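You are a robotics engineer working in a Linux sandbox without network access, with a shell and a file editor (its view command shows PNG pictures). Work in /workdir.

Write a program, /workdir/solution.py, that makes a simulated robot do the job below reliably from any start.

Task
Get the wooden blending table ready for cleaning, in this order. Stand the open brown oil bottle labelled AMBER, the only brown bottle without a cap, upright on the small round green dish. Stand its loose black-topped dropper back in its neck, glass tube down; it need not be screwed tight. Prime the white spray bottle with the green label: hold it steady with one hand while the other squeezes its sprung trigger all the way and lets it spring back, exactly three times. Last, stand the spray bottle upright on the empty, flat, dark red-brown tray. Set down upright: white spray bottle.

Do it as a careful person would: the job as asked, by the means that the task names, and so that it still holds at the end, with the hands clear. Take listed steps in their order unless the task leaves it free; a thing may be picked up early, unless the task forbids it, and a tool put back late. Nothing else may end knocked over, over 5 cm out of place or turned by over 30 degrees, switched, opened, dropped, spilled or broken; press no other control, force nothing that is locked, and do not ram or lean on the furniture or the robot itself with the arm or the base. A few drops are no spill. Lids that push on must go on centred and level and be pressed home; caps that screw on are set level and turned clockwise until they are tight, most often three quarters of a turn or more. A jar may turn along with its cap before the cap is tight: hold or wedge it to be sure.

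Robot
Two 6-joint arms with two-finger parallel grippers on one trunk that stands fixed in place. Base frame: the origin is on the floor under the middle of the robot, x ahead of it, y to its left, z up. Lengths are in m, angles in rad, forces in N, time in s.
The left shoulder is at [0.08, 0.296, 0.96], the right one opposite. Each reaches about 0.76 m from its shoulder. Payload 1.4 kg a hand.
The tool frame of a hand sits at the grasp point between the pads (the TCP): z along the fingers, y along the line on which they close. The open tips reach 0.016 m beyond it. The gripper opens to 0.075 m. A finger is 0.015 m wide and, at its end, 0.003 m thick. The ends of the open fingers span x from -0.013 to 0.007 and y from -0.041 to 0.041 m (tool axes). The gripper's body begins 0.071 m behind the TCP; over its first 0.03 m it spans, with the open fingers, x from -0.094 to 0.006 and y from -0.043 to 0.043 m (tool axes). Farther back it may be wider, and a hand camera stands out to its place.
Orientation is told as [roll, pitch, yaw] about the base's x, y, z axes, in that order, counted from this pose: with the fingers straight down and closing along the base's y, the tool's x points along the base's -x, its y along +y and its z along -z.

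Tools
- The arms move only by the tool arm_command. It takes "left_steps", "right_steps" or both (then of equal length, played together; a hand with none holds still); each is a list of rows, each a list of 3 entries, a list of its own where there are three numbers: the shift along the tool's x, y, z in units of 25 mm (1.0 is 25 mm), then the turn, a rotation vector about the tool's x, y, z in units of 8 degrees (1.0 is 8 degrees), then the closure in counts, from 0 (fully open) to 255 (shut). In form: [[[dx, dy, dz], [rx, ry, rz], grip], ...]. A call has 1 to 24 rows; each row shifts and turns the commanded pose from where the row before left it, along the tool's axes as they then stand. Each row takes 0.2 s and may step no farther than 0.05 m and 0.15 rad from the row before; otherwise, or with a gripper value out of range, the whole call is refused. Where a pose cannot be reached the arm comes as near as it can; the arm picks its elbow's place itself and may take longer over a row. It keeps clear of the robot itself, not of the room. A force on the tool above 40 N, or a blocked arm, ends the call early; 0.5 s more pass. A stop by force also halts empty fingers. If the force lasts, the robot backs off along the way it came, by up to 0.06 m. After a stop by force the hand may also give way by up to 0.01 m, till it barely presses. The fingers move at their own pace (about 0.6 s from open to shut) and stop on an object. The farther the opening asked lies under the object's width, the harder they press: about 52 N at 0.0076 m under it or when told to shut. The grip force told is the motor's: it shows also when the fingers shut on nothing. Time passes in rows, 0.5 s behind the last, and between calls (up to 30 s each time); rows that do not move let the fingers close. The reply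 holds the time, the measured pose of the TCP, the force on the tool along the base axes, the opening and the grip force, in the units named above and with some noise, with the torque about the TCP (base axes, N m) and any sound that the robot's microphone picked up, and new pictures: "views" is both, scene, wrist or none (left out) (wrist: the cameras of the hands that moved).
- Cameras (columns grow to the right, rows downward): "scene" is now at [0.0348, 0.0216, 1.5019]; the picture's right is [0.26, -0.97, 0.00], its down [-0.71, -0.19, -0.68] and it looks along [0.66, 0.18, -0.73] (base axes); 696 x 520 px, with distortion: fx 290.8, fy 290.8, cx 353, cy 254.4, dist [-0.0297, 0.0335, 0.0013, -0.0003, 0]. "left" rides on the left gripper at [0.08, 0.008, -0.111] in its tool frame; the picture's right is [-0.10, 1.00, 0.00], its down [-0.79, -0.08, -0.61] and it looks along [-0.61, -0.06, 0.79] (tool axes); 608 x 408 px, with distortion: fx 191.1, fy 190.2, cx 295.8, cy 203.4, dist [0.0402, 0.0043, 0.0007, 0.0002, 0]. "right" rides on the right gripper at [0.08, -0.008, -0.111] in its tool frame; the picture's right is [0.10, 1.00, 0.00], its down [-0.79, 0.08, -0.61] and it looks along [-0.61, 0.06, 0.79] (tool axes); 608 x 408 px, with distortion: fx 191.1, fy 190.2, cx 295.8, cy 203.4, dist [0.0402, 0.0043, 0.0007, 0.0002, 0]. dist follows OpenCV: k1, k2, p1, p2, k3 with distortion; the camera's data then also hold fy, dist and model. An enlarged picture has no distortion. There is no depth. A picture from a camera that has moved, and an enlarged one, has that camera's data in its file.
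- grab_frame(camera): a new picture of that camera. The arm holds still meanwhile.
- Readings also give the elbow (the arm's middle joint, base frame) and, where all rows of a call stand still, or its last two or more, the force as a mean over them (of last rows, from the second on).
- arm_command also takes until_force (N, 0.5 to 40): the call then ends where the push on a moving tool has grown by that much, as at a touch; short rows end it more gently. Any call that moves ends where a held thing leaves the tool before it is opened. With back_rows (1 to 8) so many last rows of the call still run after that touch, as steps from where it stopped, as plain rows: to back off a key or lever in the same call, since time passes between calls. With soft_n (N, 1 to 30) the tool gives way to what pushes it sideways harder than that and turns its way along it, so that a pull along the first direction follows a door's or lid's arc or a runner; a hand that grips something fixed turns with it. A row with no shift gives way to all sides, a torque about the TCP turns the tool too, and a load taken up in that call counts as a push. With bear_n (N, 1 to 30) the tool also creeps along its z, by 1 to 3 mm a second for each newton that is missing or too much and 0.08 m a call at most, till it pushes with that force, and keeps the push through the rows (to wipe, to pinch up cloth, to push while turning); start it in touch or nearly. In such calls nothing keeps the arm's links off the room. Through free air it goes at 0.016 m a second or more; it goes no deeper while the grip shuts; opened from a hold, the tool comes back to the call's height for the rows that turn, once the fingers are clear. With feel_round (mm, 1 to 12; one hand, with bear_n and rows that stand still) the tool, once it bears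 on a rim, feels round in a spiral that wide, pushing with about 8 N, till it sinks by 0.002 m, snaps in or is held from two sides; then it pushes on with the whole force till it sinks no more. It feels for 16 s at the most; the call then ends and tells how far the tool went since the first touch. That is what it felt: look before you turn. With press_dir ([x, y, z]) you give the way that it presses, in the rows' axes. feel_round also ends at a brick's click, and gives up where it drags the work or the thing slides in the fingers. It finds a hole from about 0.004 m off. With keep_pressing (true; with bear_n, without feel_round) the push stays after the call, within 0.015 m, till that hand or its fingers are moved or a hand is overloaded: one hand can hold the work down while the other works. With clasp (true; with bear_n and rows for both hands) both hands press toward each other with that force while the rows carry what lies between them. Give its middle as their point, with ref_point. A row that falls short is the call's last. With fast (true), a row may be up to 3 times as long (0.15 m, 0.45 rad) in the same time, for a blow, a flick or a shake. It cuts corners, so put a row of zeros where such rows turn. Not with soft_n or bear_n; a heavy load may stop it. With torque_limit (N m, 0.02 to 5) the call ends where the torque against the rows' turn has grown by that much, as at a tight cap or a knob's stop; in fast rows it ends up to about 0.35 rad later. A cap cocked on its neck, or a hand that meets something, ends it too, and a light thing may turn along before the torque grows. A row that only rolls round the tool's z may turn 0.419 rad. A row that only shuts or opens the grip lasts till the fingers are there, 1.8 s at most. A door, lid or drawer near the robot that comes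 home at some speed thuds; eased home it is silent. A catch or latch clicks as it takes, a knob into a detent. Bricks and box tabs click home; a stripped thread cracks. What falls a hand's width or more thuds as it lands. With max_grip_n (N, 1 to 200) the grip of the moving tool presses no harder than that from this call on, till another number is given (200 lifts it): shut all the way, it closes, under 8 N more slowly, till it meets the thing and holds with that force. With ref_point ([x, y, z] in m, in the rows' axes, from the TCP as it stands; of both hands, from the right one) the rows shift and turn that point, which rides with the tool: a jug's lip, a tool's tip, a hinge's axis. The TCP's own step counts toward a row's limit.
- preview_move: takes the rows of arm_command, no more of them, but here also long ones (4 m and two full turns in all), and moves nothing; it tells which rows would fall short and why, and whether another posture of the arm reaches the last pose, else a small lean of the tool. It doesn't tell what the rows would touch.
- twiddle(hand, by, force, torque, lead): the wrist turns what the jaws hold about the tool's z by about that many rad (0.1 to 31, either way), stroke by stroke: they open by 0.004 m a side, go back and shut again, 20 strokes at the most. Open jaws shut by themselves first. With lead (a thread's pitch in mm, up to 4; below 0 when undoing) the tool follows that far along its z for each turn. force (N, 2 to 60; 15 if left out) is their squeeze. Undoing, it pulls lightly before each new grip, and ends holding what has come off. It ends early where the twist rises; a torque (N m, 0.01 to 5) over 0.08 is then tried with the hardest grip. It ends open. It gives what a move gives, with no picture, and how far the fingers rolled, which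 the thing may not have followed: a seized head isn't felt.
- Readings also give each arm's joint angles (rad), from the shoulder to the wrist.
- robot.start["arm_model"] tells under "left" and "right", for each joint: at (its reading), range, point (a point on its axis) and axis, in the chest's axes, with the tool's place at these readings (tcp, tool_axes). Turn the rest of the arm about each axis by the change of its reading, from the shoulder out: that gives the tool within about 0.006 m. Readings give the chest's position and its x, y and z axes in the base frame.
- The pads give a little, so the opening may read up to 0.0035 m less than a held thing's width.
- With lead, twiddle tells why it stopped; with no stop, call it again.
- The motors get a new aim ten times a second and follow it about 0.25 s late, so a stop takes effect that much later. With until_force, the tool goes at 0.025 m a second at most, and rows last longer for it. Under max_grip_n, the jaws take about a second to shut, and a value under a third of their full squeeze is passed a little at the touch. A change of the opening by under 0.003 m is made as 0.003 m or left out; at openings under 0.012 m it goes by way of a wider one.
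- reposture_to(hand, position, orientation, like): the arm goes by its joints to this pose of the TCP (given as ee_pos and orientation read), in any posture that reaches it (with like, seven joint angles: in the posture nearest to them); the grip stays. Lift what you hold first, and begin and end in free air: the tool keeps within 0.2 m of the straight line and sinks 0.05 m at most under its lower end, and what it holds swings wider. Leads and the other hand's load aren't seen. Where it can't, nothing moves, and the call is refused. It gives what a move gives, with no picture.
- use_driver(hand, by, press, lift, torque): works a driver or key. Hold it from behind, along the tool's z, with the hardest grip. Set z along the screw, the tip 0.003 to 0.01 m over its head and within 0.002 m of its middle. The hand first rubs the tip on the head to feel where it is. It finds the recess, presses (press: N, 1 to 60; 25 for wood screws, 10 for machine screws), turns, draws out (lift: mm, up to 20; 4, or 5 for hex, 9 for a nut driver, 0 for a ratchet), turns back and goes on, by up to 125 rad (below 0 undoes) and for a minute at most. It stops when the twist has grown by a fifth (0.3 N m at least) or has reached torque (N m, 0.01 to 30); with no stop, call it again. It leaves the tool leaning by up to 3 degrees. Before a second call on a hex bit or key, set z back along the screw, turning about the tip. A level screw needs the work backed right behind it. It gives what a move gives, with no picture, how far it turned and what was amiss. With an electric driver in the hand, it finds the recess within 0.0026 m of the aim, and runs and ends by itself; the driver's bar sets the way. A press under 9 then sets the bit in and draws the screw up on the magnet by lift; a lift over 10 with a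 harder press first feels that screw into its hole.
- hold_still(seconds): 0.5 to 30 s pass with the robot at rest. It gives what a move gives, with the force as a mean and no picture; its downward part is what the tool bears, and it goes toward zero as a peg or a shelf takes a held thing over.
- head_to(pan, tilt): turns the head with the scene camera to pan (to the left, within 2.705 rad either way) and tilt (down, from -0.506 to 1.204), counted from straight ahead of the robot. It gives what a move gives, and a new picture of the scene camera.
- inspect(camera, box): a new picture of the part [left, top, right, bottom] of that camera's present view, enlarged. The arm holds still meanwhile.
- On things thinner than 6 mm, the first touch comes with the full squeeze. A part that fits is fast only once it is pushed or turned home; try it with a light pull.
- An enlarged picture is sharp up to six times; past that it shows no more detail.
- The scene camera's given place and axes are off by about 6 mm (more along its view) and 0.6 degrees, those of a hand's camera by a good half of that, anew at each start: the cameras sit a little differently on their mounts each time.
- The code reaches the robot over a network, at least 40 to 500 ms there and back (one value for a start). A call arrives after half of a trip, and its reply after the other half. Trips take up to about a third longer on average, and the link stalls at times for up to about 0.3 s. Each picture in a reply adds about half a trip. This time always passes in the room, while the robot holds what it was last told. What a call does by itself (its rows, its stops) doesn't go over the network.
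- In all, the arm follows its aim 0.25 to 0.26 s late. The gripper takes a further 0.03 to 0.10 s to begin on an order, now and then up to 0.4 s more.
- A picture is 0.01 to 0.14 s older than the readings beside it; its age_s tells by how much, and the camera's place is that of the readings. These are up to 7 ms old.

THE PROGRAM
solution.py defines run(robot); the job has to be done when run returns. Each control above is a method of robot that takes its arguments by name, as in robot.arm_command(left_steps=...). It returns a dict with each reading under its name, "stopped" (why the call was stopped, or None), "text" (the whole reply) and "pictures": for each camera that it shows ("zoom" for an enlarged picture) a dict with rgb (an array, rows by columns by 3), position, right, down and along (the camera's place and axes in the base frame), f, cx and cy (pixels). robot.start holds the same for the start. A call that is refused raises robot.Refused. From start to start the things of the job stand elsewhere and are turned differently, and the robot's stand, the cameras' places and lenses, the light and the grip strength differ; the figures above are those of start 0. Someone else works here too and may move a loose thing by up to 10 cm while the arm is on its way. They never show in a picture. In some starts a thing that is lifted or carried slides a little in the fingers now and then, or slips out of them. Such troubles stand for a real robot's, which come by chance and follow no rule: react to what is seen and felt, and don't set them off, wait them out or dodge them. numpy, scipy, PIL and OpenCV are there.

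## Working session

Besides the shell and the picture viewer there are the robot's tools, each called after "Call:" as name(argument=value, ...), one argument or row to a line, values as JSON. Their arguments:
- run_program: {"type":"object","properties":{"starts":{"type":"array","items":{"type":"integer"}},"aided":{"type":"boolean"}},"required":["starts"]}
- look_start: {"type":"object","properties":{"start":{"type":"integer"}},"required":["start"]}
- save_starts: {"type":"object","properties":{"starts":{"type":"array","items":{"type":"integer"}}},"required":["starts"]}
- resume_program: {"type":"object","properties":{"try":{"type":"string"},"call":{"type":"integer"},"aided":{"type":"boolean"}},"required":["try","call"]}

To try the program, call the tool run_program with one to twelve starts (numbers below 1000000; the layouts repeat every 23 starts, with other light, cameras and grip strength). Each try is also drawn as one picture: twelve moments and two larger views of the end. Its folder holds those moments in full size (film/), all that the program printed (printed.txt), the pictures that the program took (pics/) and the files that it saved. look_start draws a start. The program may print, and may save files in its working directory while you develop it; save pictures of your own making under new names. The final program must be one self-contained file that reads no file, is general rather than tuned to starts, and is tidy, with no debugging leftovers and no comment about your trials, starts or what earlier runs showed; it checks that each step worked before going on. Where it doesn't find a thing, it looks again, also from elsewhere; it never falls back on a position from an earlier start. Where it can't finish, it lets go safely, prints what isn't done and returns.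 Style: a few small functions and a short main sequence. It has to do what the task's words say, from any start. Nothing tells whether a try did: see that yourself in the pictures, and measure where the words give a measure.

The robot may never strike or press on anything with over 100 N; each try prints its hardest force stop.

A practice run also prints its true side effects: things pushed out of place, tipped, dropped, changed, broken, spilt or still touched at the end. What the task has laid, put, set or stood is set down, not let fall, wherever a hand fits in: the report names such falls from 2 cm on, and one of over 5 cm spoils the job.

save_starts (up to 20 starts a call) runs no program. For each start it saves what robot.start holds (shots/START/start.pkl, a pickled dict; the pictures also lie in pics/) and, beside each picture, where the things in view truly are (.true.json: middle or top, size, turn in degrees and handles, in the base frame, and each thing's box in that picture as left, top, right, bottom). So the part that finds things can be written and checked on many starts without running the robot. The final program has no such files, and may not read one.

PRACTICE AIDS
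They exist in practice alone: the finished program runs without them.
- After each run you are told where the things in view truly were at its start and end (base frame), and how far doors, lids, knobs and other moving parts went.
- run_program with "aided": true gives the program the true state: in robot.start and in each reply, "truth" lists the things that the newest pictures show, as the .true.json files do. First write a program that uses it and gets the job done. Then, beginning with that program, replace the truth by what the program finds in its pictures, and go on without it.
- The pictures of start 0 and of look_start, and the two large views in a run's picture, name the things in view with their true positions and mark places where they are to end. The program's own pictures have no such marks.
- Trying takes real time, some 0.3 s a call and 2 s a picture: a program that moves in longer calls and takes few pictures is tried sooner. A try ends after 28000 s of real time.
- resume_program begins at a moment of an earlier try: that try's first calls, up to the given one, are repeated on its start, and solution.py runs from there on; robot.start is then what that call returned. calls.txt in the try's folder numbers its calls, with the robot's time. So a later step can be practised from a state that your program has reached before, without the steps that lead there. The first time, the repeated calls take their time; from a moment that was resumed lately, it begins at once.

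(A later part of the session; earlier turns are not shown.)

```bash
cd /workdir && cat src/10_head.py src/20_view.py src/30_shapes.py src/40_fit.py
```

```text
"""Oil bottle onto the dish, dropper into its neck, spray bottle primed and stood on the tray."""
from collections import namedtuple
from copy import copy
from itertools import cycle

import cv2
import numpy as np
from scipy.optimize import least_squares
from scipy.spatial.transform import Rotation, Slerp

TABLE = 0.93
UP = np.array([0.0, 0.0, 1.0])
DEG = np.pi / 180


class Setback(Exception):
    """A step did not go as planned."""


# ---------------------------------------------------------------- poses

Pose = namedtuple("Pose", "p R")
FINGERS_DOWN = np.diag([-1.0, 1.0, -1.0])
FINGERS_AHEAD = np.array([[0.0, 0.0, 1.0], [0.0, 1.0, 0.0], [-1.0, 0.0, 0.0]])


def rot(vector):
    return Rotation.from_rotvec(vector).as_matrix()


def rotvec(matrix):
    return Rotation.from_matrix(matrix).as_rotvec()


def unit(v):
    return v / np.linalg.norm(v, axis=-1, keepdims=True)


def level(heading):
    return np.array([np.cos(heading), np.sin(heading), 0.0])


def bearing(v):
    return np.arctan2(v[1], v[0])


def shifted(pose, by):
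    return Pose(pose.p + by, pose.R)


def within(frame, pose):
    """The pose as seen from frame."""
    return Pose((pose.p - frame.p) @ frame.R, frame.R.T @ pose.R)


def riding(frame, local):
    """The pose of what lies at local within frame."""
    return Pose(frame.p + frame.R @ local.p, frame.R @ local.R)


def apart(a, b):
    """The distance of two poses as seen from above."""
    return np.linalg.norm((a.p - b.p)[:2])


def lean(pose):
    return np.arccos(pose.R[2, 2].clip(-1, 1))


def paced(way, step):
    """Poses along a way of poses, at most step apart, that start and end gently."""
    turns = Rotation.from_matrix([pose.R for pose in way])
    points = np.array([pose.p for pose in way])
    lengths = np.maximum(np.linalg.norm(np.diff(points, axis=0), axis=1), 0.3 * (turns[1:] * turns[:-1].inv()).magnitude())
    marks = np.r_[0, np.cumsum(lengths + 1e-9)]
    t = np.linspace(0, 1, int(np.ceil(1.5 * marks[-1] / step)) + 1)[1:]
    at = marks[-1] * (t * t * (3 - 2 * t)).clip(0, 1)
    return list(map(Pose, np.stack([np.interp(at, marks, x) for x in points.T], 1), Slerp(marks, turns)(at).as_matrix()))


# ---------------------------------------------------------------- pictures

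class View:
    """A picture with its camera; turn and shift correct the camera's told pose."""

    def __init__(self, picture, turn=np.eye(3), shift=np.zeros(3)):
        self.rgb = picture["rgb"]
        self.size = np.array(self.rgb.shape[1::-1])
        self.position = picture["position"] + shift
        self.axes = np.array([picture[k] for k in ("right", "down", "along")]) @ turn.T
        self.focal = np.array([picture["f"], picture.get("fy", picture["f"])])
        self.centre = np.array([picture["cx"], picture["cy"]])
        self.dist = np.array(picture.get("dist", np.zeros(5)), float)

    def pixels(self, points):
        local = (points - self.position) @ self.axes.T
        xy = local[..., :2] / np.maximum(local[..., 2:], 1e-3)
        r2 = np.minimum((xy * xy).sum(-1, keepdims=True), 5)
        k1, k2, p1, p2, _ = self.dist
        swirl = np.array([p2, p1])
        xy = xy * (1 + k1 * r2 + k2 * r2 * r2 + 2 * (xy @ swirl)[..., None]) + swirl * r2
        return self.centre + self.focal * xy

    def rays(self, pixels):
        xy = (np.reshape(pixels, (-1, 1, 2)) - self.centre) / self.focal
        xy = cv2.undistortPoints(xy, np.eye(3), self.dist).reshape(-1, 2)
        return unit(np.c_[xy, np.ones(len(xy))] @ self.axes)

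    def depth(self, points):
        return (points - self.position) @ self.axes[2]

    def shows(self, pixels):
        return ((pixels >= 0) & (pixels <= self.size - 1)).all(-1)


def sample(image, pixels):
    """The image's values at pixels (any shape by 2), interpolated."""
    flat = pixels.reshape(-1, 2).astype(np.float32)
    padded = np.resize(flat, (len(flat) // 1024 + 1, 1024, 2))
    values = cv2.remap(image, padded, None, cv2.INTER_LINEAR, borderMode=cv2.BORDER_REPLICATE)
    return values.reshape(-1, *image.shape[2:])[:len(flat)].reshape(pixels.shape[:-1] + image.shape[2:])


def ramp(values, zero, one):
    return np.clip((values - zero) / (one - zero), 0, 1)


def table_grid(step):
    x, y = np.meshgrid(np.arange(0.28, 0.86, step), np.arange(-0.56, 0.66, step), indexing="ij")
    return np.stack([x, y, np.full_like(x, TABLE)], -1)


def wood_colour(view):
    """The table top's colour in this view, in a list that is empty if it isn't shown: the reference for all colours."""
    pixels = view.pixels(table_grid(0.01))
    seen = sample(view.rgb, pixels[view.shows(pixels)]).astype(float).reshape(-1, 3)
    wood = seen[(seen[:, 2] < 0.7 * seen[:, 0]) & (seen[:, 1] > 0.55 * seen[:, 0]) & (seen[:, 0] > 90)]
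    return [np.median(wood, 0)] if len(wood) > 30 else []


def colour_maps(view, wood):
    """For each colour class, how well each pixel belongs to it (0 to 1)."""
    rgb = (cv2.GaussianBlur(view.rgb.astype(np.float32), (0, 0), 0.7) / wood * [1, 0.71, 0.45]).astype(np.float32)
    r, g, b = cv2.split(rgb + 0.02)
    green = ramp(g / r, 1.0, 1.12) * ramp(g, 0.12, 0.2) * ramp(b / g, 1.25, 1.1)
    maps = {
        "rgb": rgb,
        "dark": ramp(r, 0.55, 0.35) * (1 - green),
        "black": ramp(r, 0.3, 0.17) * (1 - green),
        "green": green,
        "teal": ramp(g / r, 0.95, 1.15) * ramp(g, 0.07, 0.13) * ramp(b / r, 0.8, 1.0),
        "pale": ramp(b / r, 0.62, 0.76) * ramp(r, 0.4, 0.55) * (1 - green),
        "glaze": ramp(g / r, 0.87, 0.98) * ramp(g, 0.08, 0.15),
        "white": ramp(b / r, 0.55, 0.68) * ramp(g, 0.12, 0.25),
        "steel": ramp(b / r, 0.5, 0.65),
        "tray": np.maximum(ramp(g, 0.2, 0.13), ramp(g, 0.45, 0.35) * ramp(b / g, 0.68, 0.8)) * ramp(g / r, 1.1, 1.0),
        "dim": ramp(g, 0.47, 0.35) * ramp(r, 0.12, 0.2) * ramp(g / r, 1.02, 0.92),
    }
    maps["oil"] = np.maximum(maps["dark"], maps["pale"])
    maps["label"] = np.maximum(maps["dark"], maps["white"] * (1 - green))
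    return maps


def squaring(view, free):
    """The turn of the view that makes the room's straight edges upright and square."""
    grey = (255 * (cv2.cvtColor(view.rgb, cv2.COLOR_RGB2GRAY) / 255) ** 0.7).astype(np.uint8)
    ends = cv2.createLineSegmentDetector().detect(grey)[0].reshape(-1, 2, 2)
    length = np.linalg.norm(ends[:, 0] - ends[:, 1], axis=1)
    keep = (length > 12) & (sample(free, ends.mean(1)) > 0)
    a, b = view.rays(ends[keep, 0]), view.rays(ends[keep, 1])
    middle, normal, weight = unit(a + b), unit(np.cross(a, b)), np.sqrt(length[keep].clip(None, 80) / 20)

    def slants(x):
        return normal @ rot(x).T / np.sqrt((1 - (middle @ rot(x).T) ** 2).clip(0.05)) / DEG

    x = np.zeros(3)
    for scale in (5, 3, 2, 1.3, 1, 0.7):
        nearest = np.arange(len(normal)), np.abs(slants(x)).argmin(1)
        trust = weight / (1 + (slants(x)[nearest] / scale) ** 2)
        x = least_squares(lambda x: np.r_[trust * slants(x)[nearest], x / (4 * DEG)], x).x
    return rot(x)


# ---------------------------------------------------------------- the things' shapes
# Convex parts as point clouds; the origin is the middle of the foot, x along the nozzle.

def rings(*levels, power=2):
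    """Stacked rings from (half length, half width, height) in mm; a higher power squares them."""
    a = np.arange(0, 360, 7.5) * DEG
    c, s = (np.sign(f) * np.abs(f) ** (2 / power) for f in (np.cos(a), np.sin(a)))
    return np.vstack([np.c_[x * c, y * s, np.full_like(a, z)] for x, y, z in levels]) / 1000


def turned(*profile):
    return rings(*[(r, r, z) for r, z in profile])


def slab(half, *corners):
    """A plate of the given half thickness with (x, z) corners, in mm."""
    return np.array([(x, y, z) for x, z in corners for y in (-half, half)]) / 1000


SHAPES = {
    "bottle": [("label", turned((22.4, 14.1), (22.4, 54.4))),
               ("dark", turned((20.2, 0), (22.1, 2.5), (22.1, 14.1))),
               ("dark", turned((22.1, 54.4), (22.1, 62), (21.4, 67), (18.4, 72), (13.5, 76), (9.5, 78.5))),
               ("dark", turned((8.9, 78), (8.9, 93)))],
    "dropper": [("black", turned((13.15, 62.4), (13.15, 80.3), (11.6, 82.8))),
                ("black", turned((6.7, 82.8), (6.7, 95))),
                ("black", turned((6.7, 94), (7.5, 101.6), (6.2, 107.4), (2.5, 109.8)))],
    "dish": [("glaze", turned((39, 8.5), (39, 10)))],
    "tray": [("tray", rings((72.3, 52.3, 1), (74.5, 54.5, 7), (74.3, 54.3, 11.5), power=15))],
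    "spray": [("white", rings((47, 25, 0), *[(51, 29, z) for z in (6, 40, 70, 100)], (47, 27.5, 120), (37, 23.5, 140), power=2.8)),
              ("white", rings((37, 23.5, 140), (24, 18, 160), (17, 15, 172), power=2.3)),
              ("white", turned((15, 172), (13, 182), (13, 208))),
              ("white", slab(11, (-37, 238), (-20, 238), (43, 248), (44, 268), (-22, 269), (-31, 261))),
              ("white", slab(11, (-40, 231), (-35, 226), (-20, 238), (-37, 238))),
              ("teal", turned((16, 208), (16, 227))),
              ("teal", turned((10.5, 227), (10.5, 238))),
              ("teal", slab(5, (33.5, 245), (39.5, 246), (46, 222), (40, 222))),
              ("teal", slab(5, (40, 222), (46, 222), (44.5, 201), (38.5, 201))),
              ("teal", slab(7, (45, 252), (57, 252), (57, 267), (45, 267)))],
}
THINGS = ("spray", "dropper", "bottle", "dish", "tray")
FALLEN = {"bottle": "fallen bottle", "dropper": "fallen dropper"}
# On its side a thing has its top toward x, and its origin under the place where it is taken.
SHAPES["fallen bottle"] = [(colour, cloud[:, ::-1] + [-0.056, 0, 0.0224]) for colour, cloud in SHAPES["bottle"]]
SHAPES["fallen dropper"] = [(colour, cloud[:, ::-1] + [-0.074, 0, 0.0131]) for colour, cloud in SHAPES["dropper"]]


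def middle_of(shape):
    return np.mean([cloud.mean(0) for _, cloud in shape], 0)


def place(pose, local):
    return pose.p + local @ pose.R.T


def standing(p, yaw=0.0):
    return Pose(np.array([p[0], p[1], TABLE]), rot(UP * yaw))


# ---------------------------------------------------------------- fitting outlines

def uncovered(view, covers):
    """The mask of the pixels that these convex clouds leave free."""
    free = np.ones(view.rgb.shape[:2], np.uint8)
    for cloud in covers:
        if view.depth(cloud).min() > 0.02:
            cv2.fillConvexPoly(free, cv2.convexHull(view.pixels(cloud).astype(np.int32)), 0)
    return free


class Sight:
    """A view with its colour maps and the mask of its free pixels."""

    def __init__(self, view, wood, covers=()):
        self.view, self.maps, self.free = view, colour_maps(view, wood), uncovered(view, covers)

    def shows(self, pixels):
        return self.view.shows(pixels) & (sample(self.free, pixels) > 0)


def outline(view, shape, pose, count=50):
    """For each part: its colour, and the local points, pixels and outward normals of its visible outline."""
    hulls, toward = [], ((view.position - pose.p) @ pose.R) * [1, 1, 0]
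    for colour, cloud in shape:
        pixels = view.pixels(place(pose, cloud)).astype(np.float32)
        near = np.flatnonzero((np.abs(pixels - view.size / 2) < 2 * view.size).all(1))
        if len(near) > 3:
            order = near[cv2.convexHull(pixels[near], returnPoints=False)[:, 0]]
            hulls.append((colour, cloud[order], pixels[order], cloud.mean(0)))
    spacing = min(sum(cv2.arcLength(h[2], True) for h in hulls) / (count * (1 + len(hulls))), 400 / count)
    parts = []
    for colour, corners, hull, _ in hulls:
        sides = np.roll(hull, -1, 0) - hull
        lengths = np.r_[0, np.cumsum(np.linalg.norm(sides, axis=1))]
        marks = np.arange(0, lengths[-1] - 0.1, spacing / (4 if colour == "teal" else 1))
        at = np.interp(marks, lengths, np.arange(len(lengths)))
        k, share = at.astype(int), (at % 1)[:, None]
        local = corners[k] + share * (np.roll(corners, -1, 0) - corners)[k]
        pixels, normals = view.pixels(place(pose, local)), unit(sides[k][:, ::-1] * [1, -1])
        keep = (np.abs(pixels - view.size / 2) < 0.7 * view.size).all(1)
        for other_colour, _, other, middle in hulls:
            if other is not hull:
                beside = np.array([cv2.pointPolygonTest(other, q, False) < 0 for q in pixels + 2 * normals])
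                keep &= beside | (((local - middle) @ toward > 0) & ([colour, other_colour].count("teal") == 1))
        if keep.any():
            parts.append((colour, local[keep], pixels[keep], normals[keep]))
    return parts


def slide(sight, shape, pose, reach):
    """Score and pose where the outline, slid across the picture by up to reach, best parts colour from ground."""
    view = sight.view
    metres = view.depth(place(pose, middle_of(shape))) / view.focal[0]
    steps = np.linspace(-reach, reach, 21) / metres
    shifts = np.stack(np.meshgrid(steps, steps), -1).reshape(-1, 1, 2)
    gap, contrasts, shown = max(2.0, steps[1] - steps[0]), [], []
    for colour, _, pixels, normals in outline(view, shape, pose, 25):
        at = pixels + shifts
        contrasts.append(sample(sight.maps[colour], at - gap * normals) - sample(sight.maps[colour], at + gap * normals))
        shown.append(sight.shows(at))
    if not shown:
        return 0.0, pose
    shown = np.hstack(shown)
    score = (np.hstack(contrasts) * shown).mean(1) / shown.mean(1).clip(0.4)
    return score.max(), shifted(pose, shifts[score.argmax(), 0] @ view.axes[:2] * metres)


def edges(sight, shape, pose, width):
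    """Outline points, the pixels of the nearby edges, the normals, and how sure each edge is."""
    offsets = np.arange(-np.ceil(2.5 * width) - 3, np.ceil(2.5 * width) + 4)
    found = [(np.zeros((0, 3)), np.zeros((0, 2)), np.zeros((0, 2)), np.zeros(0))]
    for colour, local, pixels, normals in outline(sight.view, shape, pose):
        line = pixels[:, None] + offsets[:, None] * normals[:, None]
        rgb, member = sample(sight.maps["rgb"], line), sample(sight.maps[colour], line)
        change = np.linalg.norm(rgb[:, 4:-2] - rgb[:, 2:-4], axis=2)
        own = member[:, :-6] * (1 - 0.7 * member[:, 6:]) * np.exp(-0.5 * (offsets[3:-3] / width) ** 2)
        weight = change ** 2 * own + 1e-9
        hit = pixels + normals * (weight @ offsets[3:-3] / weight.sum(1))[:, None]
        sure = (np.minimum(change / 0.1, 1) * own).max(1)
        seen = sight.shows(line[:, 1:-1]).all(1)
        found.append((local[seen], hit[seen], normals[seen], sure[seen]))
    return [np.concatenate(column) for column in zip(*found)]


def tube_line(sight, backdrop, pose, reach):
    """Like edges, for the middle of the dropper's faint glass tube: a ridge 6 mm wide that the backdrop lacks."""
    view, cell, half = sight.view, 0.00025, 11
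    local = np.outer(np.linspace(0.009, 0.044, 36), UP)
    pixels = view.pixels(place(pose, local))
    normal = unit(pixels[-1] - pixels[0])[::-1] * [1, -1]
    across = normal * (cell * view.focal[0] / view.depth(place(pose, local)))[:, None]
    shifts, slants = np.arange(-int(reach / cell), int(reach / cell) + 1), np.arange(-12, 13)
    wide = shifts[-1] + slants[-1] + half + 2
    line = pixels[:, None] + np.arange(-wide, wide + 1)[:, None] * across[:, None]
    behind = sample(backdrop.maps["rgb"], backdrop.view.pixels(view.position + view.rays(line)).reshape(line.shape))
    strip = cv2.GaussianBlur(np.log((sample(sight.maps["rgb"], line) + 0.05) / (behind + 0.05)), (0, 0), 1.2, sigmaY=2)
    steps = (strip[:, 4:] - strip[:, :-4]) * sight.shows(line)[:, 2:-2, None]
    ridge = -(steps[:, :-2 * half] * steps[:, 2 * half:]).sum(2)
    ridge = np.sign(ridge) * np.tanh(np.sqrt(np.abs(ridge)) / 0.15)
    ways = shifts[:, None, None] + slants[:, None] * np.linspace(-1, 1, len(local))
    scores = ridge[np.arange(len(local)), np.rint(ways).astype(int) + wide - half - 2].mean(2) - 0.001 * slants ** 2
    way = ways[np.unravel_index(scores.argmax(), scores.shape)]
    sure = 2 * ramp(scores.max(), 0.08, 0.2) * sight.shows(pixels)
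    return local, pixels + way[:, None] * across, np.tile(normal, (len(local), 1)), sure


def fit(sights, shape, guess, spread, start=None, lines=(), axes=np.eye(3)):
    """The pose that lays the outline on the pictures' edges, and the share of the outline that is confirmed.

    spread: how far the guess may be off, along the axes (m) and about them (rad). lines: more edges, with their sights.
    """
    middle, start = middle_of(shape), start or guess

    def pose_of(x):
        R = rot(x[3:]) @ guess.R
        return Pose(place(guess, middle) + x[:3] - R @ middle, R)

    def misses(x):
        pose = pose_of(x)
        off = [sure * ((sight.view.pixels(place(pose, local)) - hit) * normals).sum(1) / 4
               for sight, (local, hit, normals, sure) in found + list(lines)]
        return np.hstack(off + [(x.reshape(2, 3) @ axes).ravel() / spread])

    x = np.r_[place(start, middle) - place(guess, middle), rotvec(start.R @ guess.R.T)]
    for width in (8, 6, 4, 3, 2, 2):
        found = [(sight, edges(sight, shape, pose_of(x), width)) for sight in sights]
        sureness = np.hstack([edge[3] for _, edge in found])
        if sureness.sum() < 12:
            return guess, 0.0
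        now = misses(x)
        slopes = np.stack([misses(x + step) - now for step in 1e-5 * np.eye(6)], 1) / 1e-5
        x = x - np.linalg.lstsq(slopes, now, rcond=None)[0]
    return pose_of(x), float(np.mean(sureness > 0.5))
```

```bash
cd /workdir && cat src/45_find.py src/50_arm.py
```

```text
# ---------------------------------------------------------------- finding things

def lattice(toward, across, heights):
    return np.stack(np.meshgrid(toward, across, heights), -1).reshape(-1, 3) / 1000


def arc(radii, height, half=180):
    a = np.linspace(-half, half, 12) * DEG
    return np.array([(r * np.cos(t), r * np.sin(t), height) for r in radii for t in a]) / 1000


# Colour, whether it is wanted, and points (toward the camera, across, up) where that is tested.
PROBES = {
    "bottle": [("dark", True, lattice(0, [-10, 0, 10], [68, 76])), ("dark", True, lattice(20, [-7, 0, 7], 5)),
               ("oil", True, lattice(0, [-14, 0, 14], [20, 35, 50])), ("oil", False, arc([33], 0, 80)),
               ("oil", False, lattice(0, [-30, 30, 0], [15, 45, 115]))],
    "dropper": [("black", True, lattice(0, [-6, 0, 6], [68, 74, 80])), ("black", True, lattice(0, 0, [92, 100])),
                ("oil", False, lattice(0, [-20, 20], [62, 72, 82])), ("oil", False, lattice(12, [-8, 0, 8], [40, 52]))],
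    "dish": [("green", True, arc([15, 30], 8)), ("green", False, arc([48], 8))],
    "tray": [("dim", True, arc([25, 48], 4)), ("dim", False, arc([100], 4))],
    "spray": [("pale", True, lattice(0, [-15, 0, 15], [105, 130, 150])), ("pale", True, lattice(0, 0, [180, 195, 260])),
              ("pale", True, lattice(22, [-8, 8], 3)), ("pale", False, lattice(0, [-28, 28], [185, 195])),
              ("pale", False, arc([60], 0, 70))],
    "fallen bottle": [("label", True, arc([4, 14], 24)), ("dark", True, arc([12, 24], 24)), ("dark", False, arc([65, 80], 10))],
    "fallen dropper": [("black", True, arc([2, 8], 13)), ("dark", False, arc([30, 45], 5))],
}
YAWS = dict.fromkeys(["spray", *FALLEN.values()], np.arange(0, 360, 15) * DEG) | {"tray": np.arange(0, 180, 10) * DEG}


def candidates(sight, kind, most=5):
    """The places on the table where the colours best suit a standing thing of this kind."""
    spots = table_grid(0.004).reshape(-1, 3)
    score = np.ones(len(spots))
    for colour, wanted, points in PROBES[kind]:
        toward = unit((sight.view.position - spots) * [1, 1, 0])
        frames = np.stack([toward, np.cross(UP, toward), np.broadcast_to(UP, toward.shape)], 1)
        pixels = sight.view.pixels(spots[:, None] + points @ frames)
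        values = sample(sight.maps[colour], pixels)
        score *= ((values if wanted else 1 - values) * sight.view.shows(pixels)).mean(1)
        spots, score = spots[score > 0.12], score[score > 0.12]
        if not len(spots):
            return []
    best = []
    for spot in spots[np.argsort(-score)]:
        if len(best) < most and all(np.linalg.norm(spot - other) > 0.045 for other in best):
            best.append(spot)
    return best


def capped(sight, pose):
    """Whether this bottle wears a black cap where an open one shows its brown neck."""
    frame = Pose(pose.p, rot(UP * bearing(sight.view.position - pose.p)))
    neck, shoulder = (np.median(sample(sight.maps["rgb"][..., 0], sight.view.pixels(place(frame, points))))
                      for points in (lattice(8, range(-5, 6), range(85, 92)), lattice(19, range(-9, 10), range(62, 73))))
    return neck < 0.6 * shoulder


def front_edge(sight):
    """How far ahead the table top begins."""
    grid = table_grid(0.005)[:50, 50:170]
    off = np.median(sample(sight.maps["dim"], sight.view.pixels(grid)), 1) > 0.5
    return grid[np.flatnonzero(off).max() if off.any() else 0, 0, 0]


def clutter(sight, edge, known):
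    """Blocks round the dark, tall things that stand on the table besides the known ones."""
    grid = table_grid(0.008)

    def share(colour, heights):
        return np.mean([sample(sight.maps[colour], sight.view.pixels(grid + h * UP)) for h in heights], 0)

    solid = (share("dark", [0.004, 0.07, 0.08, 0.1]) > 0.75) & (share("oil", [0.02, 0.04, 0.055]) > 0.75)
    solid &= sight.view.shows(sight.view.pixels(grid)) & (grid[..., 0] > edge + 0.12)
    for kind, pose in known.items():
        solid &= np.linalg.norm((grid - pose.p)[..., :2], axis=2) > (0.1 if kind == "tray" else 0.055)
    fronts = [strip[marks] for strip, marks in zip(np.array_split(grid, 50, 1), np.array_split(solid, 50, 1))]
    return [(cells[0, 0] + 0.15, cells[:, 1].mean(), 0, 0.15, 0.012, 0.005, TABLE, TABLE + 0.13) for cells in fronts if len(cells) > 3]


# ---------------------------------------------------------------- the arms
# A stance is a pose of the TCP: x, y, z, heading, pitch. The jaws are level, but fingers
# that point well down also slant away from the robot, which lets the arm reach farther.

OPEN, SHUT, STEEP = 0.075, 255, 90 * DEG
PIVOT = np.array([0, 0, 0.22])  # from where a hand's unread tilt begins to its TCP
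FINGER_TIP = np.array([(6, 0, 16), (6, 3, 16), (-9, 0, 16), (-15, 0, 0), (-22, 0, -10), (6, 0, -10), (6, 7.5, -10)]) / 1000
FINGER_ROOT = np.array([(-22, 0, -10), (6, 7.5, -10), (6, 0, -10), (-56, 0, -43), (-80, 0, -58), (6, 23.5, -48),
                        (6, 23.5, -70), (-60, 23.5, -70)]) / 1000
PALM = lattice([-94, -44, 6], [-43, 0, 43], [-71, -98])
WRIST = np.array([(-44, 0, -115, 30), (-44, 0, -160, 38), (-105, 0, -166, 38), (82, 0, -119, 17), (45, 0, -120, 8),
                  (12, 0, -121, 8)]) / 1000


def finger_parts(opening, outward=1):
    """The convex parts of both fingers; the root of the inner one is shorter."""
    parts = [(FINGER_TIP, 1), (FINGER_ROOT, 1), (FINGER_TIP, -1), (np.maximum(FINGER_ROOT, [-1, -1, -0.062]), -1)]
    return [(part + [0, opening / 2, 0]) * [1, side * outward, 1] for part, side in parts]


def hand_parts(opening):
    return finger_parts(opening) + [PALM]


def hand_balls(opening):
    """The hand as balls (x, y, z, radius) in the tool frame."""
    points = np.unique(np.vstack(hand_parts(opening)), axis=0)
    return np.vstack([np.c_[points, np.full(len(points), 0.004)], WRIST])


def pose_at(stance):
    stance = np.asarray(stance)
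    heading, pitch = stance[..., 3:4], stance[..., 4:5]
    slant = -20 * DEG * np.sin(heading) * ramp(pitch, 46 * DEG, 55 * DEG)
    return Pose(stance[..., :3], rot(heading * UP) @ rot(slant * [1, 0, 0]) @ rot(pitch * [0, 1, 0]) @ FINGERS_AHEAD)


def stance_of(pose):
    heading = bearing(np.cross(pose.R[:, 1], UP))
    return np.r_[pose.p, heading, np.arctan2(-pose.R[2, 2], pose.R[:, 2] @ level(heading))]


def linkage(base, poses):
    """For many poses: whether the arm reaches them, its strain, and balls along its links."""
    x, y, z = np.moveaxis(poses.R, -1, 0)
    wrist = poses.p - 0.1663 * z - 0.044 * x - base
    out = unit(wrist * [1, 1, 0])
    side = np.cross(UP, out)
    bend, pitch = np.arcsin((z * side).sum(1).clip(-1, 1)), np.arctan2(-z[:, 2], (z * out).sum(1))
    roll, radius = np.arctan2((x * side).sum(1), (y * side).sum(1)), (wrist * out).sum(1)
    far, high = radius - 0.02 - 0.074 * np.cos(pitch), wrist[:, 2] + 0.074 * np.sin(pitch)
    span = np.hypot(far, high)
    upper = np.arctan2(high, far) + np.arccos(((0.264 ** 2 + span ** 2 - 0.2522 ** 2) / (0.528 * span)).clip(-1, 1))
    elbow_far, elbow_high = 0.264 * np.cos(upper), 0.264 * np.sin(upper)
    flex = pitch + np.arctan2(high - elbow_high, far - elbow_far) - 0.24
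    reached = ((span < 0.511) & (span > 0.17) & (radius > 0.07) & (out[:, 0] > 0.1) & (upper < 2.7)
               & (np.abs(flex) < 1.42) & (np.abs(bend) < 1.2) & (np.abs(roll) < 1.95))
    elbow, joint = (base + (0.02 + f)[:, None] * out + h[:, None] * UP for f, h in ((elbow_far, elbow_high), (far, high)))
    links = [elbow + t * (joint - elbow) for t in np.linspace(0, 1, 5)] + [(elbow + base) / 2]
    balls = np.dstack([np.stack(links, 1), np.full((len(span), len(links)), 0.05)])
    return reached, bend ** 2 + 2 * ramp(span, 0.475, 0.51), balls


class Arm:
    """One arm. Its pose is the reading, corrected by what the cameras last showed."""

    def __init__(self, robot, side):
        self.robot, self.side = robot, side
        outward = 1 if side == "left" else -1
        self.base = np.array([0.06, 0.3 * outward, 0.96])
        self.home = np.r_[self.base + 0.2 * level(30 * DEG * outward) + 0.19 * UP, 30 * DEG * outward, 40 * DEG]
        self.reply, self.grip, self.grasp, self.holding = robot.start, 0, None, 0.0
        self.turn, self.shift, self.shifts = np.eye(3), np.zeros(3), []
        self.command = self.reading

    @property
    def reading(self):
        turn = Rotation.from_euler("xyz", self.reply[self.side + "_orientation"]).as_matrix()
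        return Pose(np.array(self.reply[self.side + "_ee_pos"]), turn @ FINGERS_DOWN)

    @property
    def pose(self):
        p, R = self.reading
        return Pose(p + self.shift + R @ (self.turn @ PIVOT - PIVOT), R @ self.turn)

    @property
    def lead(self):
        """How far the command lies ahead of the tool; it grows with the load on the soft joints."""
        return within(self.reading, self.command)

    @property
    def width(self):
        return self.reply[self.side + "_width"]

    @property
    def balls(self):
        """The hand and the links as balls, where they are now."""
        own, pose = hand_balls(self.width), self.pose
        return np.vstack([np.c_[place(pose, own[:, :3]), own[:, 3]], linkage(self.base + self.shift, Pose(pose.p[None], pose.R[None]))[2][0]])

    def send(self, rows, **options):
        self.reply = self.robot.arm_command(**{self.side + "_steps": rows}, **options)
        astray = self.grip < SHUT and np.linalg.norm(rotvec(self.lead.R)) > 4 * DEG
        if astray or self.reply["stopped"]:  # the command was cut short
            self.command = self.reading
        if self.width < self.holding:
            self.lose_hold()
        if self.reply["stopped"]:
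            raise Setback(f"the {self.side} arm was stopped: {self.reply['stopped']}")

    def lose_hold(self):
        self.holding = 0.0
        raise Setback(f"the {self.side} hand has lost its hold")

    def follow(self, way, step):
        poses = [self.pose] + paced([self.pose] + way, step)
        for first in range(0, len(poses) - 1, 24):
            rows = []
            for last, pose in zip(poses[first:], poses[first + 1:first + 25]):
                shift, turn, axes = pose.p - last.p, pose.R @ last.R.T, self.command.R
                rows.append([(shift @ axes / 0.025).tolist(), (rotvec(turn) @ axes / (8 * DEG)).tolist(), self.grip])
                self.command = Pose(self.command.p + shift, turn @ axes)
            self.send(rows)

    def move(self, goal, step=0.015, near=None):
        """Go straight to goal; with near, correct till the hand rests that near it or something is in its way."""
        self.follow([goal], step)
        unmet = np.zeros(3)
        for _ in range(4 if near else 0):
            miss = goal.p - self.pose.p
            if np.linalg.norm(miss) < near:
                return
            self.follow([goal], step)
            left = goal.p - self.pose.p
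            unmet += left
            if np.linalg.norm(unmet) > 0.016 and np.linalg.norm(left) > max(0.006, 0.75 * np.linalg.norm(miss)):
                return self.follow([shifted(self.pose, -unmet)], step)

    def ease(self, goal, lead):
        """Go toward goal while the command falls back to the given lead, so that a support takes the load over."""
        rest = riding(self.reading, lead)
        self.move(Pose(goal.p + rest.p - self.command.p, rest.R @ self.command.R.T @ goal.R), step=0.008)

    def jaws(self, opening, force=30):
        """Open or shut the fingers, and tell whether something clicked."""
        self.grip, self.holding = int(round(SHUT * (1 - opening / OPEN))), 0.0
        self.send([[[0, 0, 0], [0, 0, 0], self.grip]], max_grip_n=force)
        return "click" in (self.reply.get("heard") or "")
```

```bash
cd /workdir && cat src/60_plan.py src/65_bench.py
```

```text
# ---------------------------------------------------------------- planning
# An obstacle is an upright rounded block: x, y, yaw, half length, half width, rounding, bottom, top.

BLOCKS = {  # ahead of the middle, half length, half width, rounding, bottom, top
    "bottle": [(0, 0, 0, 0.022, 0, 0.093)],
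    "dropper": [(0, 0, 0, 0.018, 0, 0.112)],
    "dish": [(0, 0, 0, 0.03, -0.1, -0.005)],
    "tray": [(0, 0.065, 0.045, 0, -0.1, -0.005)],
    "spray": [(0, 0.022, 0, 0.03, 0, 0.14), (0, 0, 0, 0.026, 0.14, 0.2), (0.01, 0.038, 0, 0.014, 0.2, 0.27)],
    "fallen bottle": [(-0.01, 0.026, 0, 0.022, 0, 0.045)],
    "fallen dropper": [(-0.02, 0.045, 0, 0.012, 0, 0.026)],
}
LOADS = {  # the carried thing as balls
    "bottle": np.array([(0, 0, z, 22) for z in (25, 65)]) / 1000,
    "dropper": np.array([(0, 0, z, 8) for z in (8, 35, 70)]) / 1000,
    "spray": np.array([(x, 0, z, 30) for x in (-22, 22) for z in (32, 70, 110)] + [(x, 0, 245, 25) for x in (-20, 38)]) / 1000,
    "fallen bottle": np.array([(x, 0, 22, 22) for x in (-36, 14)]) / 1000,
    "fallen dropper": np.array([(x, 0, 13, 11) for x in (-65, -30, 0, 25)]) / 1000,
}

# height on the thing, distance short of its axis, pitch, heading from the thing's x, jaw opening, width when
# held, force, stand-off behind and above, how much the planner dislikes it, and offset along the thing's x.
Grasp = namedtuple("Grasp", "height short pitch heading opening width force back up cost ahead", defaults=[0])
AROUND = np.arange(0, 360, 10) * DEG
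BODY = [Grasp(0.065, 0.012, 20 * DEG, h, OPEN, 0.058, 45, 0.095, 0.05, 0) for h in (0, np.pi)]
GRASPS = {
    "bottle": [Grasp(0.056, short, p * DEG, h, OPEN, 0.043, 20, 0.075, 0.05, (35 - p) / 50 + 200 * short)
               for p, short in ((20, 0), (25, 0), (30, 0), (35, 0), (20, 0.005), (20, 0.01)) for h in AROUND],
    "dropper": [Grasp(0.076, 0, p * DEG, h, OPEN, 0.027, 20, 0.05, 0.08, (45 - p) / 50)
                for p in (25, 30, 35, 40, 45) for h in AROUND],
    "spray": BODY + [Grasp(0.187, -0.005, 0, h * DEG, 0.056, 0.03, 45, 0.094, 0, 1.5 + 0.7 * (abs(h) > 80))
                     for h in (*range(-90, 91, 15), 180)],
    "fallen bottle": [Grasp(0.025 if p < 50 else 0.029, 0, p * DEG, h, 0.068, 0.043, 20, 0.03, 0.06, (75 - p) / 80)
                      for p in (35, 45, 55, 65, 75) for h in (0, np.pi)],
    "fallen dropper": [Grasp(0.019 if p < 50 else 0.024, 0, p * DEG, h, 0.044, 0.027, 20, 0.03, 0.06, (75 - p) / 80)
                       for p in (38, 45, 55, 65, 75) for h in (0, np.pi)],
}
RIGHTING = {  # a grasp on the fallen thing, and the same once the thing is upright
    "bottle": (Grasp(0.029, 0.002, 110 * DEG, 0, 0.068, 0.043, 20, -0.012, 0.05, 0), GRASPS["bottle"][0]._replace(short=0.007)),
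    "dropper": (Grasp(0.024, 0.002, 115 * DEG, 0, 0.044, 0.027, 20, -0.012, 0.05, 0), GRASPS["dropper"][0]._replace(short=0.011)),
}
LIFT = {"bottle": 0.028, "dropper": 0.112, "spray": 0.044, "fallen bottle": 0.028, "fallen dropper": 0.028}
HOLDS = [BODY[0]._replace(short=0.015), BODY[1]._replace(short=0.024, cost=0.2)]  # the second keeps clear of the trigger
PINCHES = [Grasp(0.204, 0.003, 10 * DEG, h, OPEN, 0.0505, 60, 0.07, 0, 0, 0.0145) for h in (-np.pi / 2, np.pi / 2)]
TIGHT, ROOMY = 0.014, 0.04
Carry = namedtuple("Carry", "arm kind grasp source goal")


def yaw_of(pose):
    return bearing(pose.R[:, 0])


def blocks_of(kind, pose):
    yaw = yaw_of(pose)
    return [(*(pose.p + ahead * level(yaw))[:2], yaw, *size, pose.p[2] + low, pose.p[2] + high)
            for ahead, *size, low, high in BLOCKS[kind]]


def gaps(balls, blocks):
    """The distance from each ball to the nearest block."""
    x, y, z, radius = np.moveaxis(balls, -1, 0)
    least = np.ones_like(x)
    for bx, by, yaw, long, wide, rounding, low, high in blocks:
        c, s = np.cos(yaw), np.sin(yaw)
        along, across = np.abs((x - bx) * c + (y - by) * s) - long, np.abs((y - by) * c - (x - bx) * s) - wide
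        beside, above = np.hypot(along.clip(0), across.clip(0)) - rounding, np.maximum(low - z, z - high)
        least = np.minimum(least, np.hypot(beside.clip(0), above.clip(0)) + np.maximum(beside, above).clip(None, 0))
    return least - radius


def room(arm, stances, blocks, load=None, opening=OPEN):
    """For each stance, the clearance of arm and load (-1 out of reach) and the arm's strain."""
    poses = pose_at(stances.reshape(-1, 5))
    reached, strain, links = linkage(arm.base + arm.shift, poses)
    own = hand_balls(opening) if load is None else np.vstack([hand_balls(0.05), load])
    hand = np.dstack([poses.p[reached, None] + own[:, :3] @ poses.R[reached].transpose(0, 2, 1),
                      np.tile(own[:, 3], (reached.sum(), 1))])
    floor = (hand[..., 2] - hand[..., 3]).min(1) - TABLE + 0.02
    clear = np.full(len(reached), -1.0)
    clear[reached] = np.minimum(gaps(np.hstack([hand, links[reached]]), blocks).min(1), floor)
    return clear.reshape(stances.shape[:-1]), strain.reshape(stances.shape[:-1])


def sweep(arm, a, b, shares):
    """Stances from a to b, swinging about the arm's base; a share is one number, or one for each coordinate."""
    def polar(s):
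        d = s[..., :2] - arm.base[:2]
        yaw = np.arctan2(d[..., 1], d[..., 0])
        bend = (s[..., 3] - yaw + np.pi) % (2 * np.pi) - np.pi
        return np.stack([yaw, np.hypot(d[..., 0], d[..., 1]), s[..., 2], bend, s[..., 4]], -1)[..., None, :]

    yaw, far, z, bend, pitch = np.moveaxis(polar(a) + shares.reshape(len(shares), -1) * (polar(b) - polar(a)), -1, 0)
    return np.stack([arm.base[0] + far * np.cos(yaw), arm.base[1] + far * np.sin(yaw), z, yaw + bend, pitch], -1)


def route(arm, a, b, blocks, load=None):
    """The clearance and the stances of a roomy, short way from a to b; a load stays level and at its height."""
    direct = room(arm, sweep(arm, a, b, np.linspace(0.05, 1, 40)), blocks, load)[0].min()
    if direct > ROOMY:
        return direct, [a, b]
    shares, luck = np.linspace(0, 1, 20), np.random.default_rng(0)
    scatter = np.linspace(0, 1.4, 250)[:, None] * ([0.09, 0.09, 0.07, 0.35, 0.15] if load is None else [0.08, 0.08, 0, 0.3, 0])
    vias = sweep(arm, a, b, np.array([0.5])) + luck.normal(size=scatter.shape) * scatter
    vias = np.vstack([vias, sweep(arm, a, b, luck.integers(0, 3, (60, 5)) / 2)])
    ways = np.hstack([sweep(arm, a, vias, shares), sweep(arm, vias, b, shares)])
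    clear = room(arm, ways[:, 2:], blocks, load)[0]
    strides = np.linalg.norm(np.diff(ways[:, 1:], axis=1) * [1, 1, 1, 0.2, 0.2], axis=2)
    costs = (strides * (1 + 40 * np.exp(-clear.clip(-0.03) / 0.015))).sum(1) + 300 * (TIGHT - clear.min(1)).clip(0)
    return clear[costs.argmin()].min(), [a, vias[costs.argmin()], b]


def grasp_stance(grasp, pose):
    heading = yaw_of(pose) + grasp.heading
    return np.r_[place(pose, np.array([grasp.ahead, 0, grasp.height])) - grasp.short * level(heading), heading, grasp.pitch]


def stand_off(grasp, stance):
    """Where the hand waits and looks before it closes in, and where it goes after letting go."""
    heading = stance[..., 3:4]
    return stance + np.concatenate([-grasp.back * np.cos(heading), -grasp.back * np.sin(heading),
                                    0 * heading + grasp.up, 0 * heading, 0 * heading], -1)


def raised(stance, by):
    return stance + np.multiply.outer(by, [0, 0, 1, 0, 0])


def load_of(kind, grasp):
    hand = pose_at(grasp_stance(grasp, standing([0, 0])))
    return np.c_[(LOADS[kind][:, :3] + TABLE * UP - hand.p) @ hand.R, LOADS[kind][:, 3]]


def merit(arm, grasp, stances, blocks, lifts=0.0):
    """How good it is to grasp or let go at each stance: roomy and unstrained; -inf where it can't be done."""
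    off = stand_off(grasp, stances)
    clear, strain = room(arm, np.stack([stances, off, (stances + off) / 2, raised(stances, lifts)], -2), blocks, None, grasp.opening)
    clear = clear.min(-1)
    return np.where(clear > TIGHT, 60 * clear.clip(None, ROOMY) - strain.max(-1), -np.inf)


def put_merits(arm, kind, grasp, goals, blocks):
    """How good each goal is for a thing held with this grasp."""
    feet, headings = np.array([g.p for g in goals]), np.array([yaw_of(g) for g in goals]) + grasp.heading
    ahead = np.c_[np.cos(headings), np.sin(headings), 0 * headings]
    puts = np.c_[feet + grasp.height * UP - grasp.short * ahead, headings, 0 * headings + grasp.pitch]
    merits = merit(arm, grasp, puts, blocks, LIFT[kind] + TABLE - feet[:, 2])
    if kind == "dropper":  # the head and the hand have to see the tube from different sides
        merits -= 4 * ramp(np.abs(np.cross(ahead, unit(feet * [1, 1, 0]))[:, 2]), 0.65, 0.2)
    return merits


def hover(kind, grasp, pose):
    """The stance in which the thing is carried over this pose."""
    return raised(grasp_stance(grasp, pose), LIFT[kind] + TABLE - pose.p[2])


def plan_carry(arms, kind, pose, goals, costs, blocks, target):
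    """The best arm, grasp and goal to carry a thing with, or None. target: the blocks of what it goes onto."""
    options, around = [], blocks + target
    for arm in arms:
        for grasp in GRASPS[kind]:
            pick = grasp_stance(grasp, pose)
            first = merit(arm, grasp, pick, around, LIFT[kind]) - grasp.cost
            if first > -np.inf:
                total = first + put_merits(arm, kind, grasp, goals, blocks) - costs
                options += [(total[k], arm, grasp, goals[k]) for k in np.argsort(-total)[:3] if total[k] > -np.inf]
    for _, arm, grasp, goal in sorted(options, key=lambda option: -option[0])[:12]:
        ways = [(arm.home, stand_off(grasp, grasp_stance(grasp, pose)), around + blocks_of(kind, pose)),
                (hover(kind, grasp, pose), hover(kind, grasp, goal), blocks, load_of(kind, grasp)),
                (stand_off(grasp, grasp_stance(grasp, goal)), arm.home, around + blocks_of(kind, goal))]
        if all(route(arm, *way)[0] > TIGHT for way in ways):
            return Carry(arm, kind, grasp, pose, goal)
    return None


def priming_merits(arms, poses, blocks):
    """For each pose of the spray bottle, the merit of the best way to prime it, and that way."""
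    def merits_of(arm, grasp):
        return merit(arm, grasp, np.array([grasp_stance(grasp, pose) for pose in poses]), blocks) - grasp.cost

    ways = [(holder, hold, squeezer, pinch) for holder, squeezer in (arms, arms[::-1]) for hold in HOLDS for pinch in PINCHES
            if np.sin(hold.heading - pinch.heading) * squeezer.base[1] > 0]
    merits = [merits_of(*way[:2]) + merits_of(*way[2:]) for way in ways]
    return np.max(merits, 0), [ways[k] for k in np.argmax(merits, 0)]


# ---------------------------------------------------------------- cameras and what they have shown

WOOD = (190, 135, 86)
BALL = turned((700, -700), (1000, 0), (700, 700))[::4]
FOUND = dict.fromkeys(SHAPES, 0.5) | {"bottle": 0.42, "dish": 0.6, "tray": 0.55}  # the least quality of a fit
HIDDEN_BY = dict.fromkeys(SHAPES, ["spray"]) | {"spray": [], "bottle": ["spray", "dropper"], "dish": ["spray", "bottle"]}


class Camera:
    """The scene camera, or the camera of an arm, whose pose it corrects."""

    def __init__(self, robot, arms, arm=None):
        self.robot, self.arms, self.arm = robot, arms, arm
        self.name = arm.side if arm else "scene"
        self.woods, self.offset = [], np.zeros(3)
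        if arm:
            self.find_mount(View(robot.start["pictures"][self.name]))

    def find_mount(self, view):
        """Measure by the open fingers in its picture how far the camera sits from its told place."""
        hand = seen = self.arm.reading
        sight = Sight(view, np.array((wood_colour(view) or [WOOD])[0]), [place(hand, PALM)])
        fingers = [("steel", part) for part in finger_parts(self.arm.width, np.sign(self.arm.base[1]))]
        for _ in range(2):
            seen, quality = fit([sight], fingers, hand, spread_of(0.006, 0.006), seen)
        if quality > 0.35:
            self.offset = (hand.p - seen.p) @ hand.R

    def look(self, picture=None):
        """Take a picture and square it with the room."""
        self.picture = picture or self.robot.grab_frame(camera=self.name)["pictures"][self.name]
        told = View(self.picture)
        self.woods += wood_colour(told)
        hands = [place(self.arm.reading, part - self.offset) for part in hand_parts(self.arm.width)] if self.arm else []
        self.turn = squaring(told, uncovered(told, hands))
        if self.arm:
            self.arm.turn = self.arm.reading.R.T @ self.turn @ self.arm.reading.R
        return self.sight(self.picture)

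    def view(self, picture):
        if not self.arm:
            return View(picture, self.turn, self.offset)
        mount = picture["position"] - place(self.arm.reading, -self.offset)
        return View(picture, self.turn, self.arm.pose.p + self.turn @ mount - picture["position"])

    def sight(self, picture, covers=()):
        own = [place(arm.pose, part) for arm in self.arms for part in hand_parts(arm.width)]
        if not self.arm:
            own += [ball[:3] + ball[3] * BALL for arm in self.arms for ball in arm.balls if ball[3] > 0.01]
        return Sight(self.view(picture), np.median(self.woods or [WOOD], 0), own + list(covers))

    def zoom(self, points, margin, covers=()):
        """An enlarged sight of these points and a margin round them."""
        view = self.view(self.picture)
        pixels = view.pixels(np.vstack([points + margin * side * axis for axis in view.axes[:2] for side in (1, -1)]))
        low, high = pixels.min(0).clip(0, view.size), pixels.max(0).clip(0, view.size)
        half = max(((high - low) / view.size).max(), 1 / 6) * view.size / 2
        middle = ((low + high) / 2).clip(half, view.size - half)
        box = [int(v) for v in np.r_[middle - half, middle + half]]
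        return self.sight(self.robot.inspect(camera=self.name, box=box)["pictures"]["zoom"], covers)


def cloud_of(kind, pose):
    return place(pose, np.vstack([cloud for _, cloud in SHAPES[kind]]))


def spread_of(across, up, tilt=0.001, yaw=0.001):
    return np.array([across, across, up, tilt, tilt, yaw])


def locate(sight, kind, guess, reach, up=0.0003, yaws=(0,)):
    """Pose and quality of an upright thing near guess: within reach on the level, about up in height, at these turns."""
    shape = SHAPES[kind]
    ray = unit(place(guess, middle_of(shape)) - sight.view.position)
    depths = np.linspace(-reach, reach, 7) if up > 0.001 else [0]
    starts = [slide(sight, shape, Pose(guess.p + d * ray, rot(UP * yaw) @ guess.R), reach) for yaw in yaws for d in depths]
    found = []
    for _, start in sorted(starts, key=lambda s: -s[0])[:4]:
        spread = spread_of(reach, up, yaw=0.2 if kind in YAWS and up < 0.001 else 0.001)
        pose, quality = fit([sight], shape, Pose(guess.p, start.R), spread, start)
        found.append((pose, (quality + slide(sight, shape, pose, 0.002)[0]) / 2))
    return max(found, key=lambda f: f[1] + 0.3 * shown(sight, kind, f[0]))


def shown(sight, kind, pose):
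    """The share of a thing that nothing known hides in this sight."""
    return sight.shows(sight.view.pixels(cloud_of(kind, pose))).mean()


class Bench:
    """The robot, and what it knows of the table and of the job."""

    def __init__(self, robot):
        self.robot = robot
        self.arms = [Arm(robot, side) for side in ("left", "right")]
        self.scene = Camera(robot, self.arms)
        self.cameras = {arm: Camera(robot, self.arms, arm) for arm in self.arms}
        self.things, self.seen, self.clutter, self.edge, self.load = {}, set(), [], 0.0, None
        self.handled, self.placed, self.seated, self.strokes, self.clearings, self.tried = set(), {}, False, 0, 0, []

    def knows(self, kind):
        return kind in self.things or FALLEN.get(kind) in self.things

    def without(self, kind):
        """The same bench, as if that thing were gone."""
        bare = copy(self)
        bare.things = {other: pose for other, pose in self.things.items() if other != kind}
        return bare

    def blocks(self, *without):
        return self.clutter + [b for kind, pose in self.things.items() if kind not in without for b in blocks_of(kind, pose)]

    def close_up(self, camera, kind, pose, margin):
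        """An enlarged sight of a thing, without what is carried, stands on it or, for the head, before it."""
        def hides(where):
            return apart(where, pose) < 0.04 or camera is self.scene and np.hypot(*where.p[:2]) < np.hypot(*pose.p[:2])

        before = [(other, where) for other, where in self.things.items() if other in HIDDEN_BY[kind] and hides(where)]
        before += [(self.load.kind, self.load.pose)] if self.load else []
        return camera.zoom(cloud_of(kind, pose), margin, [place(where, part) for other, where in before for _, part in SHAPES[other]])

    def lookalike(self, sight, kind, pose):
        """Whether what fits here is one of the capped bottles."""
        if kind == "bottle":
            return capped(sight, pose) and not ("dropper" in self.things and apart(self.things["dropper"], pose) < 0.015)
        return kind in FALLEN.values() and gaps(np.r_[pose.p + 0.02 * UP, 0], self.clutter) < 0

    def find(self, camera, sight, kind):
        """Look for a thing, first where it was; it is forgotten if that place is in view and empty."""
        last, hidden = self.things.pop(kind, None), False
        if last:
            close = self.close_up(camera, kind, last, 0.03)
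            pose, quality = locate(close, kind, last, 0.02)
            hidden = shown(close, kind, last) < 0.5
            if quality > (0.55 if kind == "spray" else 0.35 if apart(pose, last) < 0.015 else FOUND[kind]):
                self.things[kind] = pose
                return True
        for guess in map(standing, candidates(sight, kind) + ([last.p] if last else [])):
            close = self.close_up(camera, kind, guess, 0.04)
            pose, quality = locate(close, kind, guess, 0.035, yaws=YAWS.get(kind, [0]))
            if quality > FOUND[kind] and not self.lookalike(close, kind, pose):
                self.things[kind] = pose
                return True
        if hidden:
            self.things[kind] = last
        return False

    def survey(self, kinds=THINGS):
        sight = self.scene.look(self.robot.head_to(pan=0.05, tilt=0.8)["pictures"]["scene"])
        self.seen -= {*kinds, *map(FALLEN.get, kinds)}
        for kind in kinds:
            if self.find(self.scene, sight, kind):
                self.seen.add(kind)
                self.things.pop(FALLEN.get(kind), None)
            elif kind in self.handled & set(FALLEN) and self.find(self.scene, sight, FALLEN[kind]):
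                self.seen.add(FALLEN[kind])
                self.things.pop(kind, None)
                self.placed[kind] = False
        if len(kinds) > 1:
            self.edge = front_edge(sight)
            self.clutter = clutter(sight, self.edge, self.things)

    def gauge(self):
        """Correct the scene camera's place along its view by the sizes in which it shows the things."""
        rises = []
        for kind, pose in self.things.items():
            close, seen = self.close_up(self.scene, kind, pose, 0.02), pose
            for _ in range(3):
                seen = fit([close], SHAPES[kind], pose, spread_of(0.1, 0.1), seen)[0]
            rises.append(seen.p[2] - pose.p[2])
        along = np.array(self.scene.picture["along"])
        self.scene.offset = np.median(rises or [0]).clip(-0.025, 0.025) * along / -along[2]
```

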